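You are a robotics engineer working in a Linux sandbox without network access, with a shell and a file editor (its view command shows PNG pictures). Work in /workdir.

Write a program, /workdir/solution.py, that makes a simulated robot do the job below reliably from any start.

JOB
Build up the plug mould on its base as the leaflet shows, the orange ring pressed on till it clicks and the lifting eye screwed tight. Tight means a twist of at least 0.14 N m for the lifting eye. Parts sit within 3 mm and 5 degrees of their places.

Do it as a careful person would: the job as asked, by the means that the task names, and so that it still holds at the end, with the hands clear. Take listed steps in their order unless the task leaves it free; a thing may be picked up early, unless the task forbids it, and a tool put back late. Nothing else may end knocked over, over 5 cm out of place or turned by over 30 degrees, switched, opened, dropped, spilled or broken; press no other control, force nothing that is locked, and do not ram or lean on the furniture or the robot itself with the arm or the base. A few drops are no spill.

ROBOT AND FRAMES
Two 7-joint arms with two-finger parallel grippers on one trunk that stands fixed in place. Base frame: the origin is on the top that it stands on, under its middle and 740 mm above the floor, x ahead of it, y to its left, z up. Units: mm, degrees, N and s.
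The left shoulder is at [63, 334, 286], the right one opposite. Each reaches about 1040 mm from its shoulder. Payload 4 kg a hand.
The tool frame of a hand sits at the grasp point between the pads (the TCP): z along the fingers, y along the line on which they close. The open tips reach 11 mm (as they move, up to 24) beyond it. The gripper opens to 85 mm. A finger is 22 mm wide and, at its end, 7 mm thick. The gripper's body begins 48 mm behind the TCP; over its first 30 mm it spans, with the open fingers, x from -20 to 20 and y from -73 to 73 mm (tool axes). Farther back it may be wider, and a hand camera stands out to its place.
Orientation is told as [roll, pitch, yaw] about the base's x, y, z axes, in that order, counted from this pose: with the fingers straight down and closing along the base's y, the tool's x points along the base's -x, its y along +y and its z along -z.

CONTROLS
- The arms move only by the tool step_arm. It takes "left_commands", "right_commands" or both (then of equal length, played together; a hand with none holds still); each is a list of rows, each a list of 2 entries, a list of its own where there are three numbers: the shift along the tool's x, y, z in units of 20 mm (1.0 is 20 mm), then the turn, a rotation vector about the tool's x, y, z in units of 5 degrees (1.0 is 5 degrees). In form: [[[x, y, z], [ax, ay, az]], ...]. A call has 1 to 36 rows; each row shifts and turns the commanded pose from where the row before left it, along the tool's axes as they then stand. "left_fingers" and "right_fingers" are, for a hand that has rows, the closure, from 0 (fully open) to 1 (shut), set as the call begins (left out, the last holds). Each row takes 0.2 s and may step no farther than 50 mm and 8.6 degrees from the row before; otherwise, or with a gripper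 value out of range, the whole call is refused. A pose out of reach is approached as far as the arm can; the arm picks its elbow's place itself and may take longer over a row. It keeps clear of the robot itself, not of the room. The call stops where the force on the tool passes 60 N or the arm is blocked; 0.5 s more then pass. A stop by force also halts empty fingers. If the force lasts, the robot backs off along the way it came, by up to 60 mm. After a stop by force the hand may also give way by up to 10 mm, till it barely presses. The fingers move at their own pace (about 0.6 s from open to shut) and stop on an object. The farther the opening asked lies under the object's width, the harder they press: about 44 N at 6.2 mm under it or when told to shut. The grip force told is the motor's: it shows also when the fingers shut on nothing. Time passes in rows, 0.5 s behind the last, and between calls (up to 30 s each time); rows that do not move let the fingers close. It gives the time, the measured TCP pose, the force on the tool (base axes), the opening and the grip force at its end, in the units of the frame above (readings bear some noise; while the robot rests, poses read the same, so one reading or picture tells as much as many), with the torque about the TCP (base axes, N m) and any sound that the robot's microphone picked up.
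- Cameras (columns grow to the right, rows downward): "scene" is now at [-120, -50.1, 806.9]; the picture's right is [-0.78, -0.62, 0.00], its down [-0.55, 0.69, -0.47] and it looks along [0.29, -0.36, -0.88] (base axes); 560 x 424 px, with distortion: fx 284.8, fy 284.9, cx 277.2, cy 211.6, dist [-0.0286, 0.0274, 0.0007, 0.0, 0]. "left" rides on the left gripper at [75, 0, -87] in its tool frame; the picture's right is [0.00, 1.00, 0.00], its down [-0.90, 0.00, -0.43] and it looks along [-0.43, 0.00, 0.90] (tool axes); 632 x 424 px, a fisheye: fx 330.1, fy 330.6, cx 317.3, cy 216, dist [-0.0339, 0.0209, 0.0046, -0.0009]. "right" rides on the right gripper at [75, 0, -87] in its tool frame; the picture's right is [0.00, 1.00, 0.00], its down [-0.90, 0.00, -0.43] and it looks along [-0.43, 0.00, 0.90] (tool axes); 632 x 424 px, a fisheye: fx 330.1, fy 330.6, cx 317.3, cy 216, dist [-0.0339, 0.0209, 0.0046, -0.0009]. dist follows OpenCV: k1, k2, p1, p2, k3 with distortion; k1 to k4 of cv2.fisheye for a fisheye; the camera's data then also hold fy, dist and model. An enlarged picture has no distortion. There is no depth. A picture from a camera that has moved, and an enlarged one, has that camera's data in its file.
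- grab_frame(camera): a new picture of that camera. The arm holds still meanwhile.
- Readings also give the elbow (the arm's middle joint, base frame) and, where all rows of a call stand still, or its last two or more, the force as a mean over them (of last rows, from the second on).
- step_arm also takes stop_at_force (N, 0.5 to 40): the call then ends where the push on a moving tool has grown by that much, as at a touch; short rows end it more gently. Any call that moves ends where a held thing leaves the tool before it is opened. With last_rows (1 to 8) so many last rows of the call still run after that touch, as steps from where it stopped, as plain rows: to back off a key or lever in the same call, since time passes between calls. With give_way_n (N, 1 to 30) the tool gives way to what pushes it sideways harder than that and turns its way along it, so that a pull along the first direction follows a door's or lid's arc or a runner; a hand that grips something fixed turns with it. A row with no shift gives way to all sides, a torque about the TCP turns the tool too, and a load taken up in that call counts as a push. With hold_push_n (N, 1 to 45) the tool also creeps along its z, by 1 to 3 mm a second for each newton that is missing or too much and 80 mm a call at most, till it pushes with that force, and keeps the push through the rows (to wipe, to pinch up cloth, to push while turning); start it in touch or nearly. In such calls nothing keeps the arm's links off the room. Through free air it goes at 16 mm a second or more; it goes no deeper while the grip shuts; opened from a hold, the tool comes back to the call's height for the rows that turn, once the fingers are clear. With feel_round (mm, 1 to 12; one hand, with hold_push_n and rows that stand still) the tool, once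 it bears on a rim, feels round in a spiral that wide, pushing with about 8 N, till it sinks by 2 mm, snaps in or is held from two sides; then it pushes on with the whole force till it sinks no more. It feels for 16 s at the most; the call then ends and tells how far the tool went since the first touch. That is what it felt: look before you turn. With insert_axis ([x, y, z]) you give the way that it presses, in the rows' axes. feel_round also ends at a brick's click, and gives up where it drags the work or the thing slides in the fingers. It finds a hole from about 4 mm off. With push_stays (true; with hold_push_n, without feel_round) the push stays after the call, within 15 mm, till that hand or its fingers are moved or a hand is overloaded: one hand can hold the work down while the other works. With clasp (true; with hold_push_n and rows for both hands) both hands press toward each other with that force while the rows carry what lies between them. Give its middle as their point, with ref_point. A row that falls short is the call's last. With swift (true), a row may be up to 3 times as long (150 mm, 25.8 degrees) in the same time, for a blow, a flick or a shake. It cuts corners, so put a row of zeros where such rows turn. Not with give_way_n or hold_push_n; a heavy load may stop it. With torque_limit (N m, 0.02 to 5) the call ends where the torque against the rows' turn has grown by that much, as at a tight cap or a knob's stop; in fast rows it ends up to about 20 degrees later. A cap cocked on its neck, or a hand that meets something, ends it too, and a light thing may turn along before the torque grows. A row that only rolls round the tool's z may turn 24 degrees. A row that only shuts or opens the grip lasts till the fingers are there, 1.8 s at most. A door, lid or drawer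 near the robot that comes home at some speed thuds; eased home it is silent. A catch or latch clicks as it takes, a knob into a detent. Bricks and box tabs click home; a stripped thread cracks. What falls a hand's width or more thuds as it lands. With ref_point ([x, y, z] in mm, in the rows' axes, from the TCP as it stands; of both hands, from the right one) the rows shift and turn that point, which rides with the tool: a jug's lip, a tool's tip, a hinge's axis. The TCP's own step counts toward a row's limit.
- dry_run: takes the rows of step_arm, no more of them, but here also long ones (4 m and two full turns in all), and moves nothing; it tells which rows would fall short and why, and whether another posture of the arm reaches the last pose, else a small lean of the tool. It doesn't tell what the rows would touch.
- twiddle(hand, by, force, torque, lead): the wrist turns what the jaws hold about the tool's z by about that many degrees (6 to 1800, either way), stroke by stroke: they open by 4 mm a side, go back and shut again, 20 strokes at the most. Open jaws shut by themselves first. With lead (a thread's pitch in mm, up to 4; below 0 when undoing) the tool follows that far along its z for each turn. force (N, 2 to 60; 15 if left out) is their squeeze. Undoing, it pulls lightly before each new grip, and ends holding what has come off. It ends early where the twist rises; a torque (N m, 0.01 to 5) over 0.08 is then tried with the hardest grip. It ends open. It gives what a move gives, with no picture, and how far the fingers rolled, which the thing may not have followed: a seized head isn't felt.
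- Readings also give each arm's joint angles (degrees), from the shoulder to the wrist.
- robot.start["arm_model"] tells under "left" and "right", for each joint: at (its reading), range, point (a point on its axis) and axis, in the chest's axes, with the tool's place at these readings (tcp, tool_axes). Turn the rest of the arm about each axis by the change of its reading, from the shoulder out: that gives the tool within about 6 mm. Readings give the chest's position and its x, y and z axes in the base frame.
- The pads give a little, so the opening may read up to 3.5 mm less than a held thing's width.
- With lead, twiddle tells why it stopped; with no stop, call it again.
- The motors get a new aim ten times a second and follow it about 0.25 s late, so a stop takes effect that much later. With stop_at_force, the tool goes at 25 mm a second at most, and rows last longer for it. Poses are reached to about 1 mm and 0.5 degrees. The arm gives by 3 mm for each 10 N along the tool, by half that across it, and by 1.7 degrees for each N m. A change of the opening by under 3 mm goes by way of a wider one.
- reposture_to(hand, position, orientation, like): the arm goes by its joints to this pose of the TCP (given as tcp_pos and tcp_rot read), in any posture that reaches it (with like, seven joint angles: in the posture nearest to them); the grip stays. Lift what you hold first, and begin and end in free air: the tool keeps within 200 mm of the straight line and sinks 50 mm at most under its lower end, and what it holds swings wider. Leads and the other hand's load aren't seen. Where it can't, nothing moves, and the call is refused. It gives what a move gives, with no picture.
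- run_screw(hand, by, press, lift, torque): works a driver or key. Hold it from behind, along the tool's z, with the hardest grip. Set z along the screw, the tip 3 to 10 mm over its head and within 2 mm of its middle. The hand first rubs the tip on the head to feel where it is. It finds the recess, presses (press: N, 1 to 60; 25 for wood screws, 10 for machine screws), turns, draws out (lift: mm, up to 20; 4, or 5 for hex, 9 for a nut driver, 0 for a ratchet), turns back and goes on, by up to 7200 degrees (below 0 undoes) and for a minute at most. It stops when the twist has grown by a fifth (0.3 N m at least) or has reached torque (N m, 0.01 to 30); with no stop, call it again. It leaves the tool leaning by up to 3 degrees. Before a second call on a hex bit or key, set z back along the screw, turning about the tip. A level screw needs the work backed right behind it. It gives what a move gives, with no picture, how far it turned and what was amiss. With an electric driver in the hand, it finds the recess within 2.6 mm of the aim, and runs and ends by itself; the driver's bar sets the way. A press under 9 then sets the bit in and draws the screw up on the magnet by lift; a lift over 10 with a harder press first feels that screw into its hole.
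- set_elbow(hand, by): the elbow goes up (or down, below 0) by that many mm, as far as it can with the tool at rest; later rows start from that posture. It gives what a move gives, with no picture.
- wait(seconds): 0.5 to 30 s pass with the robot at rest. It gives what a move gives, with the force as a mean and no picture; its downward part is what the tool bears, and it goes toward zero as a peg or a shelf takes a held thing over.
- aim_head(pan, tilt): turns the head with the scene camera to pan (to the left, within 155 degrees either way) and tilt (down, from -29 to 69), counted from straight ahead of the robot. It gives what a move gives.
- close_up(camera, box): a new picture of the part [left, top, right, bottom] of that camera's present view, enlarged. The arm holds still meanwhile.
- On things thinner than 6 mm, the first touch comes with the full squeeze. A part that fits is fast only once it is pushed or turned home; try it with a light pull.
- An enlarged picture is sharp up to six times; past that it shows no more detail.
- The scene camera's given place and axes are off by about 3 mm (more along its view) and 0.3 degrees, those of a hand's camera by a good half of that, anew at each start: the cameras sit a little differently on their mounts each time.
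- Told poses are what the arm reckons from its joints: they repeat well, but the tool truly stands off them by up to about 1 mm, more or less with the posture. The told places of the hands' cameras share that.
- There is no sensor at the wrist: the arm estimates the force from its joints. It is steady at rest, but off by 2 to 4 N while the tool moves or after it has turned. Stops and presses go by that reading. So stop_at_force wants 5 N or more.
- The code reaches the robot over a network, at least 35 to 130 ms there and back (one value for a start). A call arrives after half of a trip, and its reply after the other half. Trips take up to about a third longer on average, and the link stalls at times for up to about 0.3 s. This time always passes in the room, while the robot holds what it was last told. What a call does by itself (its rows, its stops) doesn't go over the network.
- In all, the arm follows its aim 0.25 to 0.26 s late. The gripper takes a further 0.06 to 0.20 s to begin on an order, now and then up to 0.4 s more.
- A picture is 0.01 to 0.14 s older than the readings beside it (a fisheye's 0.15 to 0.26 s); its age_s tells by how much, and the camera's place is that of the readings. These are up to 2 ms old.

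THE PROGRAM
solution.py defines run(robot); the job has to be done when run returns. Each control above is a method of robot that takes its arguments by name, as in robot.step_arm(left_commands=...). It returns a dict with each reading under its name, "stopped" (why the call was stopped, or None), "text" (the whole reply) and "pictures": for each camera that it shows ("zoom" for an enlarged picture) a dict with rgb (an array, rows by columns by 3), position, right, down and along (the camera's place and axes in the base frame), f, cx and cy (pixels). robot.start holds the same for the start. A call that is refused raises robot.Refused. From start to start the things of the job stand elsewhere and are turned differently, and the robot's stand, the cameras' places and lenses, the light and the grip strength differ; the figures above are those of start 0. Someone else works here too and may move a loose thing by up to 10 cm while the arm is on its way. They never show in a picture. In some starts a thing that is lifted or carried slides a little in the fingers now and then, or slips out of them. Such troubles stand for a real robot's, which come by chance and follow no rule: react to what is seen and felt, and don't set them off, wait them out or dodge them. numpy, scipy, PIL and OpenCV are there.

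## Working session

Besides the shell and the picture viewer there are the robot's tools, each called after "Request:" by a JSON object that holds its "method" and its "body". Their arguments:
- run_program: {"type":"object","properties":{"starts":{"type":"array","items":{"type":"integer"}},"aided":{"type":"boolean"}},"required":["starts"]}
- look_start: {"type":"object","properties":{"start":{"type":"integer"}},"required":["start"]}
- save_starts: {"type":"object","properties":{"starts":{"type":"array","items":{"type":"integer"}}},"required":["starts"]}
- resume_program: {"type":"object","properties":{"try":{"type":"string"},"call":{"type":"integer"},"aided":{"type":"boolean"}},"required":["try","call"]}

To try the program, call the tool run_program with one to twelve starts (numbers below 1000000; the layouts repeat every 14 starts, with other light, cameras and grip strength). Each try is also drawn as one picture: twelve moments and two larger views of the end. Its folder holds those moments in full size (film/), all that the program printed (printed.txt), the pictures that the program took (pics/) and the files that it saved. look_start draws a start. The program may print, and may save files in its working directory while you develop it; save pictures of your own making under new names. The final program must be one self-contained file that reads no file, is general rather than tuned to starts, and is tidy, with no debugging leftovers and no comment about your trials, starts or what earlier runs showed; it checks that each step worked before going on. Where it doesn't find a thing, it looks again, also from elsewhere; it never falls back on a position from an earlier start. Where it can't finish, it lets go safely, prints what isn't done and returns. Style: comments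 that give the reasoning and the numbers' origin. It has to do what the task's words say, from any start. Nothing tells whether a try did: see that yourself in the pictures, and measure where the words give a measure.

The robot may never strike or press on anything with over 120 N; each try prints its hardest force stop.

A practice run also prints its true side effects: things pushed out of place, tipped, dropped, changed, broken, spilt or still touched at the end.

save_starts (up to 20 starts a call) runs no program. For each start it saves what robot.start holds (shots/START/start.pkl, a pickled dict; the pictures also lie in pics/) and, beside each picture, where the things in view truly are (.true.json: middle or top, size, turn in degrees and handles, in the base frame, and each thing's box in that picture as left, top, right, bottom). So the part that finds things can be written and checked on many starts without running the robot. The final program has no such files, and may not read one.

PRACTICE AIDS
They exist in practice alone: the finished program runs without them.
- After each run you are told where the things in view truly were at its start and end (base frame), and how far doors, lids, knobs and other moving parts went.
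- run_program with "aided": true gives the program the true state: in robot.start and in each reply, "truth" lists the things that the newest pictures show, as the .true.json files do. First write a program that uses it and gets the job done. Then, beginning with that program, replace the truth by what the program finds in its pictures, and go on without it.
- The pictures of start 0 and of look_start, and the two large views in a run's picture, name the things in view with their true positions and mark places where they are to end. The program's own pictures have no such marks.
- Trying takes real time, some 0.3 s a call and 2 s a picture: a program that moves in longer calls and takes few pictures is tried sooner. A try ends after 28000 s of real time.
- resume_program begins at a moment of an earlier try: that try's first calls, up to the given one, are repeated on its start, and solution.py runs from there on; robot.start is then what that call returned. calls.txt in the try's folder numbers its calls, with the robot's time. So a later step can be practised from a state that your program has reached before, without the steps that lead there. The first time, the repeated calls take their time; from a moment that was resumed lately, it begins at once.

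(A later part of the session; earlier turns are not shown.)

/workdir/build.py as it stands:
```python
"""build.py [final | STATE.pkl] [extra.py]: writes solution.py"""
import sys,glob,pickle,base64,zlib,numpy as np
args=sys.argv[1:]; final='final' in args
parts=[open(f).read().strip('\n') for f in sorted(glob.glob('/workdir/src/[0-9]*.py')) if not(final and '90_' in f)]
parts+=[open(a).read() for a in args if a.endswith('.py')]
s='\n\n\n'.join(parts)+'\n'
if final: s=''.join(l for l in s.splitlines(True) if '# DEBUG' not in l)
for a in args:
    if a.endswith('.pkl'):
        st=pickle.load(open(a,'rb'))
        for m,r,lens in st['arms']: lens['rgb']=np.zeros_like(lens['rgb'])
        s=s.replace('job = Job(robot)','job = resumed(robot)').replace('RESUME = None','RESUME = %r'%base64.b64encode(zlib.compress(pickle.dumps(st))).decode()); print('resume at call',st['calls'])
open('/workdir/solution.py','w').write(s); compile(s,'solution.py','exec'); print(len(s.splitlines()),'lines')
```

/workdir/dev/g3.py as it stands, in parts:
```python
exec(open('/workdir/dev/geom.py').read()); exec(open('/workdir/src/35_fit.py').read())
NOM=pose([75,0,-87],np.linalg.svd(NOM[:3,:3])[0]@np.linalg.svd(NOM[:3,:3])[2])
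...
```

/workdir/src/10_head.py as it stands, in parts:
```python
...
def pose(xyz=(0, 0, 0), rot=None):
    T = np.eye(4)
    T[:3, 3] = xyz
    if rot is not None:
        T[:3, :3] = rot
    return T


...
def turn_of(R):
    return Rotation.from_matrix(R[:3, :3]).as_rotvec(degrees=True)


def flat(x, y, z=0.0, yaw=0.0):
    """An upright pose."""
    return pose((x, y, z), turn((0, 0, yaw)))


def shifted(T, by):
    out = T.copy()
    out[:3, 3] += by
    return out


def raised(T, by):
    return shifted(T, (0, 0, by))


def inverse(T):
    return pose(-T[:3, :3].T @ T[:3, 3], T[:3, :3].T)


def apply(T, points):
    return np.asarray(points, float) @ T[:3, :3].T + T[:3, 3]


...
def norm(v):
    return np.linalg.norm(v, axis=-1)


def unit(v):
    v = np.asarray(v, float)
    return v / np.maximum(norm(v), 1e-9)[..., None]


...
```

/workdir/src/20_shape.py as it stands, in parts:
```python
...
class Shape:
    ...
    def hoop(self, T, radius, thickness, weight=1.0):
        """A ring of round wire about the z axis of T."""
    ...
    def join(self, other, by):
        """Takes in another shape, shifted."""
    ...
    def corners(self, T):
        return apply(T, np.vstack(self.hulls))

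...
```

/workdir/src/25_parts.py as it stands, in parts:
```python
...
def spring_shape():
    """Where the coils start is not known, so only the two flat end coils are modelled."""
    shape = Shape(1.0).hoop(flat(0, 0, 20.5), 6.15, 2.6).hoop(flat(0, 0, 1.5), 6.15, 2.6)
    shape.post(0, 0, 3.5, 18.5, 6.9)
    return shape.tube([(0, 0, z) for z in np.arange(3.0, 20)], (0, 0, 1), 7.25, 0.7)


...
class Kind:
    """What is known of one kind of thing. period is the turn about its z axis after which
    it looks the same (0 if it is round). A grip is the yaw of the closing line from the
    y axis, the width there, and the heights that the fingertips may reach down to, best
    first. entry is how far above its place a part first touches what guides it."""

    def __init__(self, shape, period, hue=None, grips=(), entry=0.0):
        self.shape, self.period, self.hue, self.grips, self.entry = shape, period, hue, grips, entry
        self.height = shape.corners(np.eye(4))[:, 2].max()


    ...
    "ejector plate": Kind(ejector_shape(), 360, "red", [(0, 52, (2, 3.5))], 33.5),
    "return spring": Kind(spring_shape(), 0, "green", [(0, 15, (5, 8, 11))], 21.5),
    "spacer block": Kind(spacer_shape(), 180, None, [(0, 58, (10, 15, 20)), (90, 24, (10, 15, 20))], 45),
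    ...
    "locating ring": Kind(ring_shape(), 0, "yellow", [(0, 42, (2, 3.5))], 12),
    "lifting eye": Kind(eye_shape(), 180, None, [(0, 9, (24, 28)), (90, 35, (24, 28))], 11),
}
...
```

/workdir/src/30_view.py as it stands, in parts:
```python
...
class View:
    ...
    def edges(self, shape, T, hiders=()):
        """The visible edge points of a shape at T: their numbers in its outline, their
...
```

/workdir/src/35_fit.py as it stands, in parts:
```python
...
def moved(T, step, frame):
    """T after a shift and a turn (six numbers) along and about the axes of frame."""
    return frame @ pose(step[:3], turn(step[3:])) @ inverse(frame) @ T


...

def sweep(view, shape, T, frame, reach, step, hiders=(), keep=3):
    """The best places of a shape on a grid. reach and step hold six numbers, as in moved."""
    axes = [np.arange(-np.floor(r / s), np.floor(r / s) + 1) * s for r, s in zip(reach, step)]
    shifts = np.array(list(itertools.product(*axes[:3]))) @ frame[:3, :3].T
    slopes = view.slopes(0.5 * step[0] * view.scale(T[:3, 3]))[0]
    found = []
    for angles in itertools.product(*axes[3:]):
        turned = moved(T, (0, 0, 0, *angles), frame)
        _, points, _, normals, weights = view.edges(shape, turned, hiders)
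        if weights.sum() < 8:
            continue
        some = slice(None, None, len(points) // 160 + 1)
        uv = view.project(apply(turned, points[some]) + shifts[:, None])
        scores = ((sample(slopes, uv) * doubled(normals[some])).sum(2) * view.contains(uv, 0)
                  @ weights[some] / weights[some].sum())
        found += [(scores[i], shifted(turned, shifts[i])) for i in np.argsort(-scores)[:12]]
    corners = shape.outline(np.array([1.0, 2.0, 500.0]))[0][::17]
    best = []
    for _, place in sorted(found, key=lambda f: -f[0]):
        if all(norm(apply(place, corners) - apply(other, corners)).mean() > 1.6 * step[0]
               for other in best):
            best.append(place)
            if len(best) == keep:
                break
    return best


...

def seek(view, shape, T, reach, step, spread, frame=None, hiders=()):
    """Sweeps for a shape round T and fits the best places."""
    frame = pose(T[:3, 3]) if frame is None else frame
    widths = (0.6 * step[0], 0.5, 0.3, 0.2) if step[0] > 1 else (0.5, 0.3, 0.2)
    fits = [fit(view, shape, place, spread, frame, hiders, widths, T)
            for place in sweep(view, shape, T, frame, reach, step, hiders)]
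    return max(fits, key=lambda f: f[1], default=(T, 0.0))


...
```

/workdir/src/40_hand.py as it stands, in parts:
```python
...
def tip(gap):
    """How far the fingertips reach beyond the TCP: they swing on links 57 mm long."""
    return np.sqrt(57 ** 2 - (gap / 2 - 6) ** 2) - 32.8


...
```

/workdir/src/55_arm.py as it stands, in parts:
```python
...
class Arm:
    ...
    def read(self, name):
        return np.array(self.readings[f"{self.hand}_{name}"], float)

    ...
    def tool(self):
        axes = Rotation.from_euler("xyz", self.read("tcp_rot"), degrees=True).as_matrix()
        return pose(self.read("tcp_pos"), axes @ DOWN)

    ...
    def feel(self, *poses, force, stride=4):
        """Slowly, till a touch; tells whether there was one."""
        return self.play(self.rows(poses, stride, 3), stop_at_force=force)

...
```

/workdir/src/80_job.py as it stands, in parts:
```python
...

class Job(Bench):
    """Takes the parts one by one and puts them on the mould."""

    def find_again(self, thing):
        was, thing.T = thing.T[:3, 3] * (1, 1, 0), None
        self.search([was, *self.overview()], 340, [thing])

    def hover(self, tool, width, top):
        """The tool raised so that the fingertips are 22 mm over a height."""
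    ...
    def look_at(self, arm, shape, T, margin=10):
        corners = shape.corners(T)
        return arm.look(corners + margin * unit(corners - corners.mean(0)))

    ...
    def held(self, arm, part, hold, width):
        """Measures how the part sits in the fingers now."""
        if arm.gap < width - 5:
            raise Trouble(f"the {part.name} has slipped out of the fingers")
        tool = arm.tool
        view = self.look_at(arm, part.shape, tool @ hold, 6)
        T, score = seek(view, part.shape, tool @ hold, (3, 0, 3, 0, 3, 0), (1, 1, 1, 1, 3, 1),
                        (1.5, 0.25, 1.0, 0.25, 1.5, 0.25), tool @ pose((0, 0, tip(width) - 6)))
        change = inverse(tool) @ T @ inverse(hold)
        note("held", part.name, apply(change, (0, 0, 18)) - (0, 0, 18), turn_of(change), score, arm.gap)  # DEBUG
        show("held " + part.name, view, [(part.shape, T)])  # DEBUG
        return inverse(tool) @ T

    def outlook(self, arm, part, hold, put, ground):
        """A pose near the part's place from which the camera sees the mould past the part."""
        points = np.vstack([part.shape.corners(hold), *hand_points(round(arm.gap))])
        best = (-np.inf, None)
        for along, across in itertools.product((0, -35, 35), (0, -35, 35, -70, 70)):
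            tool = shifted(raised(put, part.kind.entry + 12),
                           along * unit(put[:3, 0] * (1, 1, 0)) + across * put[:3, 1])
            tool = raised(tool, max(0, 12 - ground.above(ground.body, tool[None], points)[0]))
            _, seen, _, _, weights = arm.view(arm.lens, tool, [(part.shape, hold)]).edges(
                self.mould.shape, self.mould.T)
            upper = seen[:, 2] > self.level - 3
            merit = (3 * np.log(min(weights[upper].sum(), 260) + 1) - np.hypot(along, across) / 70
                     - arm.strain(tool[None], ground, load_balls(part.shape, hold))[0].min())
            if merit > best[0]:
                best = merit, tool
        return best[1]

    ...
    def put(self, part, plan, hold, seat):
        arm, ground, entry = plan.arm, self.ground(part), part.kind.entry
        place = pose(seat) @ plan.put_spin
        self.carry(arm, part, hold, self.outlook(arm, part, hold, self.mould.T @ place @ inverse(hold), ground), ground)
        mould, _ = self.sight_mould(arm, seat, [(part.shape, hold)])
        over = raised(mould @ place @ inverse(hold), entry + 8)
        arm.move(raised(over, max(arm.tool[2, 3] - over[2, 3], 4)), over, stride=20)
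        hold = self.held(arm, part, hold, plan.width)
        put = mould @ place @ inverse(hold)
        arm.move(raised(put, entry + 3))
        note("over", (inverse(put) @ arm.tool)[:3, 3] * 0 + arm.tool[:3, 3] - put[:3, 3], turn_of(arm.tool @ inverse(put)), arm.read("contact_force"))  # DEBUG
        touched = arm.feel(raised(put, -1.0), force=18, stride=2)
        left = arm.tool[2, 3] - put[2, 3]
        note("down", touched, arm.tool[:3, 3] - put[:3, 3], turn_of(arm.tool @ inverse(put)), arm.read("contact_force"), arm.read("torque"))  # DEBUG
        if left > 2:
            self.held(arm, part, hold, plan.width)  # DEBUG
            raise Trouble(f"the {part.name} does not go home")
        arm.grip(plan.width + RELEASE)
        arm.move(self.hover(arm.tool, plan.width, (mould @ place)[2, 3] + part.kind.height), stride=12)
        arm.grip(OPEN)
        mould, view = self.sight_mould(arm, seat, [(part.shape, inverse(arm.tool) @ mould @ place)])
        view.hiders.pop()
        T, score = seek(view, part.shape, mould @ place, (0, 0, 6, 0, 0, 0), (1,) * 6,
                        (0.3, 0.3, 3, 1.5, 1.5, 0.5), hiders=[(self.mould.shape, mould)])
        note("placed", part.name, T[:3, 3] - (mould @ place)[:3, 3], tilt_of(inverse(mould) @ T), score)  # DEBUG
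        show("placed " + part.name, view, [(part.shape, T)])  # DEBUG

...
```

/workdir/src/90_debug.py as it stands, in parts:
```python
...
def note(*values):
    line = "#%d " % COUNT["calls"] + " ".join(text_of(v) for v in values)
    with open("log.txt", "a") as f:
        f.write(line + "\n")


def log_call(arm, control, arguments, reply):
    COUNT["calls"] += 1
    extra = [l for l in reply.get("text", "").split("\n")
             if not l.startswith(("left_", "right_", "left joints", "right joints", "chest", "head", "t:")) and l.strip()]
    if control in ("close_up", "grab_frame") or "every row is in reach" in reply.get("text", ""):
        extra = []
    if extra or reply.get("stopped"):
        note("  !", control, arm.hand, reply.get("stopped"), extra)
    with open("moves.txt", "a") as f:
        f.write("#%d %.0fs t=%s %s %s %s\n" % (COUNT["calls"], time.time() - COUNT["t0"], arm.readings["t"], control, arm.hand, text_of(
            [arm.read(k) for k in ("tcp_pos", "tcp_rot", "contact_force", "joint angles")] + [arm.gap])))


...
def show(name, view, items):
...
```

```bash
cd /workdir; python3 - <<'E'
p='src/25_parts.py'; s=open(p).read()
s=s.replace('''    first. entry is how far above its place a part first touches what guides it."""

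    def __init__(self, shape, period, hue=None, grips=(), entry=0.0):
        self.shape, self.period, self.hue, self.grips, self.entry = shape, period, hue, grips, entry
''','''    first. entry is how far above its place a part first touches what guides it, and rough
    how far the shape may be off the true edges."""

    def __init__(self, shape, period, hue=None, grips=(), entry=0.0, rough=0.1):
        self.shape, self.period, self.hue, self.grips = shape, period, hue, grips
        self.entry, self.rough = entry, rough
''').replace("(5, 8, 11))], 21.5)","(5, 8, 11))], 21.5, 0.6)").replace("(24, 28))], 11)","(24, 28))], 11, 0.3)")
s=s.replace("hoop(flat(0, 0, 20.5), 6.15, 2.6).hoop(flat(0, 0, 1.5), 6.15, 2.6)","hoop(flat(0, 0, 20), 6.1, 2.6).hoop(flat(0, 0, 2), 6.1, 2.6)")
open(p,'w').write(s)
p='src/35_fit.py'; s=open(p).read()
s=s.replace("def seek(view, shape, T, reach, step, spread, frame=None, hiders=()):","def seek(view, shape, T, reach, step, spread, frame=None, hiders=(), keep=3):")
s=s.replace("widths = (0.6 * step[0], 0.5, 0.3, 0.2) if step[0] > 1 else (0.5, 0.3, 0.2)","widths = (0.8 * step[0], 0.5, 0.3, 0.2)")
s=s.replace("sweep(view, shape, T, frame, reach, step, hiders)]","sweep(view, shape, T, frame, reach, step, hiders, keep)]")
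s=s.replace("def sweep(view, shape, T, frame, reach, step, hiders=(), keep=3):","def sweep(view, shape, T, frame, reach, step, hiders, keep):")
open(p,'w').write(s)
p='src/80_job.py'; s=open(p).read()
a=s.index("        tool = arm.tool\n        view = self.look_at(arm, part.shape, tool @ hold, 6)"); b=s.index("    def outlook")
s=s[:a]+'''        tool, kind = arm.tool, part.kind
        expected, pads = tool @ hold, tool @ pose((0, 0, tip(width) - 6))
        view = self.look_at(arm, part.shape, expected, 8)
        T, score = seek(view, part.shape, expected, (4, 0, 4, 0, 9, 0), (1, 1, 1, 1, 1.5, 1),
                        (2, 0.25, 2, 0.25, 4, 0.25), pads, keep=5)
        show("held " + part.name, view, [(part.shape, T)])  # DEBUG
        # One picture tells the distance and the tilt of a small part only by its size, so
        # these count only as far as they stand out from the doubt about that size.
        middle = (0, 0, kind.height / 2)
        sight = apply(T, middle) - view.camera[:3, 3]
        depth = (apply(T, middle) - apply(expected, middle)) @ unit(sight)
        tilt = turn_of(inverse(tool) @ T @ inverse(hold))[1]
        size = np.ptp(part.shape.corners(np.eye(4)), axis=0)
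        note("held", part.name, "across %.2f depth %.2f tilt %.2f" % ((apply(T, middle) - apply(expected, middle)) @ np.cross(tool[:3, 1], unit(sight)), depth, tilt), score, arm.gap)  # DEBUG
        T = moved(T, (0, 0, 0, 0, -doubted(tilt, 1.0, np.degrees(2 * kind.rough / size.max())), 0),
                  pose(apply(T, middle), tool[:3, :3]))
        T = shifted(T, -unit(sight) * doubted(depth, 0.7, norm(sight) * kind.rough / size[:2].max()))
        return inverse(tool) @ T

    def lower(self, arm, put):
        """Lowers the part onto its guides by feel; tells how far it stays above its place."""
        left = np.inf
        for _ in range(6):
            touched = arm.feel(raised(put, -1.0), force=18, stride=2)
            before, left = left, arm.tool[2, 3] - put[2, 3]
            note("down", bool(touched), arm.tool[:3, 3] - put[:3, 3], turn_of(arm.tool @ inverse(put)), arm.read("contact_force"), arm.read("torque"))  # DEBUG
            if left < 1.5 or left > before - 1.5:
                break
            # After a stop the hand has given way to the side, so it goes on from there.
            put = shifted(put, (arm.tool[:3, 3] - put[:3, 3]) * (1, 1, 0))
        return left

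'''+s[b:]
a=s.index("        touched = arm.feel(raised(put, -1.0), force=18, stride=2)\n        left = arm.tool"); b=s.index("        if left > 2:")
s=s[:a]+"        left = self.lower(arm, put)\n"+s[b:]
s=s.replace("class Job(Bench):",'''def doubted(change, usual, doubt):
    """The part of a measured change that is put down to an error of the size doubt. Changes
    are of the usual size as a rule, but one that is far beyond both is believed."""
    spread = usual ** 2 + max(change ** 2 - 4 * (usual ** 2 + doubt ** 2), 0)
    return change * doubt ** 2 / (spread + doubt ** 2)


class Job(Bench):''')
open(p,'w').write(s)
p='src/90_debug.py'; s=open(p).read()
s=s.replace('''        note("  !", control, arm.hand, reply.get("stopped"), extra)''','''        note("  !", control, arm.hand, (" | ".join(extra) or reply.get("stopped")).replace("the force on the tool changed by as much as was asked; the commanded pose now lies on the row's line, as far along as the tool got", "TOUCH"))''')
open(p,'w').write(s)
E
python3 build.py runs/012_start3/state02.pkl
```

```text
resume at call 76
1665 lines
```

Request:
{"method": "resume_program", "body": {"try": "runs/012_start3", "call": 76}}

```text
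start 3: the program ran to its end; ended at 215 s after 33 calls; force stops 0; side effects: mould riser1 is still touched; picture: runs/013_start3/film.png
truly, at the start (base frame, mm): ejector plate middle [421.0, -574.0, 32.0], turned 101.0 degrees; core plate middle [320.0, -594.0, 9.0], turned 97.0 degrees; cavity plate middle [136.0, -568.0, 11.0], turned 124.0 degrees; return spring middle [179.0, -219.0, 29.0], turned 115.0 degrees; spacer block middle [369.0, -255.0, 17.0], turned 100.0 degrees; core insert middle [300.0, -172.0, 11.0], turned 90.0 degrees; guide pillar middle [233.0, -194.0, 21.0], turned 115.0 degrees; return spring middle [154.0, -165.0, 29.0], turned 115.0 degrees; spacer block middle [373.0, -196.0, 17.0], turned 76.0 degrees; core insert middle [323.0, -106.0, 11.0], turned 86.0 degrees; guide pillar middle [208.0, -140.0, 21.0], turned 115.0 degrees; sprue bush middle [183.0, -85.0, 21.0], turned 115.0 degrees; locating ring middle [429.0, -115.0, 6.0], turned -66.0 degrees; lifting eye middle [129.0, -110.0, 33.0], turned 115.0 degrees; filter bowl middle [252.0, -790.0, 88.0], turned 90.0 degrees; baffle nut middle [252.0, -790.0, 87.0], turned 90.0 degrees
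truly, at the end (base frame, mm): ejector plate middle [272.0, -352.0, 48.0], turned 90.0 degrees; core plate middle [320.0, -594.0, 9.0], turned 97.0 degrees; cavity plate middle [136.0, -568.0, 11.0], turned 124.0 degrees; return spring middle [258.0, -390.0, 39.0], turned 155.0 degrees; spacer block middle [369.0, -255.0, 17.0], turned 100.0 degrees; core insert middle [300.0, -172.0, 11.0], turned 90.0 degrees; guide pillar middle [233.0, -194.0, 21.0], turned 115.0 degrees; return spring middle [260.0, -314.0, 39.0], turned 110.0 degrees; spacer block middle [273.0, -386.0, 96.0], turned 91.0 degrees; core insert middle [323.0, -106.0, 11.0], turned 86.0 degrees; guide pillar middle [208.0, -139.0, 21.0], turned 115.0 degrees; sprue bush middle [183.0, -85.0, 21.0], turned 115.0 degrees; locating ring middle [429.0, -115.0, 6.0], turned -66.0 degrees; lifting eye middle [129.0, -110.0, 33.0], turned 115.0 degrees; filter bowl middle [252.0, -790.0, 88.0], turned 90.0 degrees; baffle nut middle [252.0, -790.0, 87.0], turned 90.0 degrees
truly, parts that move: brown kit box inner wall turns from 90 (shut) to 0 (open) degrees: 0 at the start, 0 to 0 on the way, 0 at the end
Not done: the left arm did not get there: out of reach
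```

```bash
cd /workdir && ls && ls runs && wc -l src/*.py
```

```text
build.py
dev
pics
runs
sheet.py
shots
solution.py
src
start0
tab.py
002_start1
003_start1
004_start9
005_start9
006_start1
007_start0
007_start10
007_start13
007_start2
007_start3
007_start5
007_start6
008_start9
009_start1
010_start3
011_start3
012_start3
013_start3
   90 src/10_head.py
  162 src/20_shape.py
  134 src/25_parts.py
  132 src/30_view.py
  153 src/35_fit.py
  100 src/40_hand.py
   79 src/50_kin.py
  191 src/55_arm.py
  123 src/60_plan.py
  202 src/70_find.py
  195 src/80_job.py
   98 src/90_debug.py
 1659 total
```

```bash
cd /workdir && cat runs/013_start3/log.txt | tail -40; tail -25 runs/013_start3/moves.txt; ls runs/013_start3
```

```text
#76 CHECKPOINT 2 t 154.00 real 130
#76 PLAN return spring [38.00 13.00 28.00] left cost 0.15 width 15 tilt 8 z 30.5 yaw 145>135
#82 seen return spring <154.0 -164.1 16.6 yaw 114.7 tilt 0.1> moved [-0.00 0.56 -1.43] 0.86
#85 grip 14.00 [1.30 1.20 -0.10] [0.53 0.41]
#86 lifted 14.00 [0.10 -0.10 -0.20]
#89 mould [0.46 1.62 -0.85] [-0.15 0.11 -0.42] 0.79
#91 held return spring across -1.45 depth 7.23 tilt -2.19 0.76 14.00
#92 over [0.33 -0.17 23.53] [-0.05 0.27 0.03] [1.00 0.90 -0.10]
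#93 down False [-0.07 -0.27 -0.07] [0.30 0.06 -0.01] [-0.80 1.10 2.10] [-0.12 0.00 0.16]
#97 mould [0.47 1.20 0.02] [-0.06 0.25 -0.21] 0.82
#97 placed return spring [0.40 0.14 -3.71] 2.34 0.80
#97 CHECKPOINT 3 t 191.00 real 182
#97 PLAN spacer block [-66.00 0.00 16.00] left cost 0.21 width 58 tilt 16 z 31.6 yaw 76>90
#103 seen spacer block <371.9 -196.2 -0.2 yaw 75.9 tilt 0.4> moved [-1.22 0.09 -0.15] 0.99
#106 grip 58.00 [0.40 1.30 1.30] [1.11 0.31]
#107 lifted 58.00 [-0.20 0.10 0.80]
#85 149s t=172.0 step_arm left [[152.10 -163.40 47.00] [0.40 8.10 144.80] [1.30 1.20 -0.10] [83.50 41.30 1.10 100.90 9.30 32.40 -55.10] 14.00]
#86 151s t=173.6 step_arm left [[152.20 -163.00 72.50] [0.40 8.10 144.80] [0.10 -0.10 -0.20] [83.20 38.50 0.60 100.10 9.00 35.90 -54.40] 14.00]
#87 153s t=173.6 dry_run left [[152.20 -163.00 72.50] [0.40 8.10 144.80] [0.10 -0.10 -0.20] [83.20 38.50 0.60 100.10 9.00 35.90 -54.40] 14.00]
#88 162s t=180.3 step_arm left [[257.30 -314.20 91.80] [-0.40 8.10 135.10] [0.40 2.10 0.90] [73.30 55.90 -3.70 57.50 8.60 60.10 -34.20] 14.00]
#89 164s t=180.3 close_up left [[257.30 -314.20 91.80] [-0.40 8.10 135.10] [0.40 2.10 0.90] [73.30 55.90 -3.70 57.50 8.60 60.10 -34.20] 14.00]
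#90 166s t=181.9 step_arm left [[257.20 -311.70 87.90] [0.20 8.20 134.90] [2.60 1.00 0.60] [72.80 55.60 -4.10 59.10 8.40 58.40 -33.80] 14.00]
#91 168s t=181.9 close_up left [[257.20 -311.70 87.90] [0.20 8.20 134.90] [2.60 1.00 0.60] [72.80 55.60 -4.10 59.10 8.40 58.40 -33.80] 14.00]
#92 170s t=183.3 step_arm left [[258.70 -313.30 80.50] [0.20 8.20 134.90] [1.00 0.90 -0.10] [72.80 56.30 -4.00 58.80 8.50 57.90 -33.70] 14.00]
#93 175s t=186.5 step_arm left [[258.30 -313.40 56.90] [-0.20 8.10 134.80] [-0.80 1.10 2.10] [73.10 58.10 -3.60 59.50 8.80 55.70 -34.20] 14.00]
#94 177s t=187.8 step_arm left [[258.30 -313.10 55.70] [-0.30 8.60 134.80] [-0.30 0.30 0.60] [73.40 57.90 -3.40 60.20 9.00 54.80 -34.60] 22.80]
#95 179s t=189.4 step_arm left [[258.80 -312.80 96.80] [-0.30 8.70 134.80] [-1.20 -1.00 -0.60] [73.20 55.00 -3.60 58.50 8.70 59.40 -34.00] 22.80]
#96 180s t=191.0 step_arm left [[258.80 -312.80 96.50] [-0.30 8.60 134.80] [-0.90 -1.00 -0.70] [73.20 55.10 -3.60 58.50 8.70 59.40 -34.00] 85.20]
#97 181s t=191.0 close_up left [[258.80 -312.80 96.50] [-0.30 8.60 134.80] [-0.90 -1.00 -0.70] [73.20 55.10 -3.60 58.50 8.70 59.40 -34.00] 85.20]
#98 184s t=193.7 step_arm left [[258.80 -313.40 215.80] [-0.20 8.70 134.80] [0.20 1.00 0.70] [73.30 49.90 -4.10 46.80 8.00 76.20 -32.00] 85.20]
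#99 189s t=199.0 reposture_to left [[374.00 -193.80 215.10] [0.00 15.90 76.30] [2.40 0.80 -0.70] [51.00 37.90 -3.20 71.90 -11.80 60.60 55.30] 85.20]
#100 189s t=199.9 step_arm left [[373.90 -194.00 215.10] [0.00 15.90 76.30] [2.30 0.70 -1.10] [51.00 37.90 -3.20 71.80 -11.80 60.60 55.30] 85.20]
#101 190s t=199.9 dry_run left [[373.90 -194.00 215.10] [0.00 15.90 76.30] [2.30 0.70 -1.10] [51.00 37.90 -3.20 71.80 -11.80 60.60 55.30] 85.20]
#102 191s t=201.8 step_arm left [[373.20 -193.50 77.90] [0.10 16.00 76.00] [1.60 0.90 -1.90] [50.50 47.30 -3.90 81.50 -14.30 42.10 61.00] 85.20]
#103 193s t=201.8 close_up left [[373.20 -193.50 77.90] [0.10 16.00 76.00] [1.60 0.90 -1.90] [50.50 47.30 -3.90 81.50 -14.30 42.10 61.00] 85.20]
#104 194s t=203.2 step_arm left [[372.90 -194.00 66.00] [0.10 15.90 75.80] [2.10 0.30 -1.90] [50.40 48.40 -4.30 81.90 -14.30 40.70 61.30] 70.40]
#105 196s t=205.6 step_arm left [[373.00 -193.70 30.50] [0.10 15.90 75.90] [0.10 0.80 1.80] [49.80 51.70 -5.10 82.80 -14.30 36.50 62.30] 70.40]
#106 199s t=207.0 step_arm left [[372.60 -193.50 30.40] [-0.30 16.10 75.80] [0.40 1.30 1.30] [49.80 51.50 -5.20 83.40 -14.30 35.70 62.40] 58.00]
#107 201s t=208.6 step_arm left [[372.80 -193.30 55.30] [-0.20 16.10 75.80] [-0.20 0.10 0.80] [50.00 49.20 -4.90 82.80 -13.80 38.70 61.40] 58.00]
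#108 202s t=208.6 dry_run left [[372.80 -193.30 55.30] [-0.20 16.10 75.80] [-0.20 0.10 0.80] [50.00 49.20 -4.90 82.80 -13.80 38.70 61.40] 58.00]
#109 214s t=215.3 step_arm left [[272.60 -383.30 108.80] [-0.10 16.40 90.50] [-0.80 -0.80 7.60] [73.30 59.10 5.80 48.60 -12.00 57.30 23.60] 58.00]
calls.txt
film
film.png
log.txt
moves.txt
pics
printed.txt
solution.py
state02.pkl
state03.pkl
v0082_seen_return_spring.jpg
v0089_mould.jpg
v0091_held_return_spring.jpg
v0097_mould.jpg
v0097_placed_return_spring.jpg
v0103_seen_spacer_block.jpg
views.pkl
```

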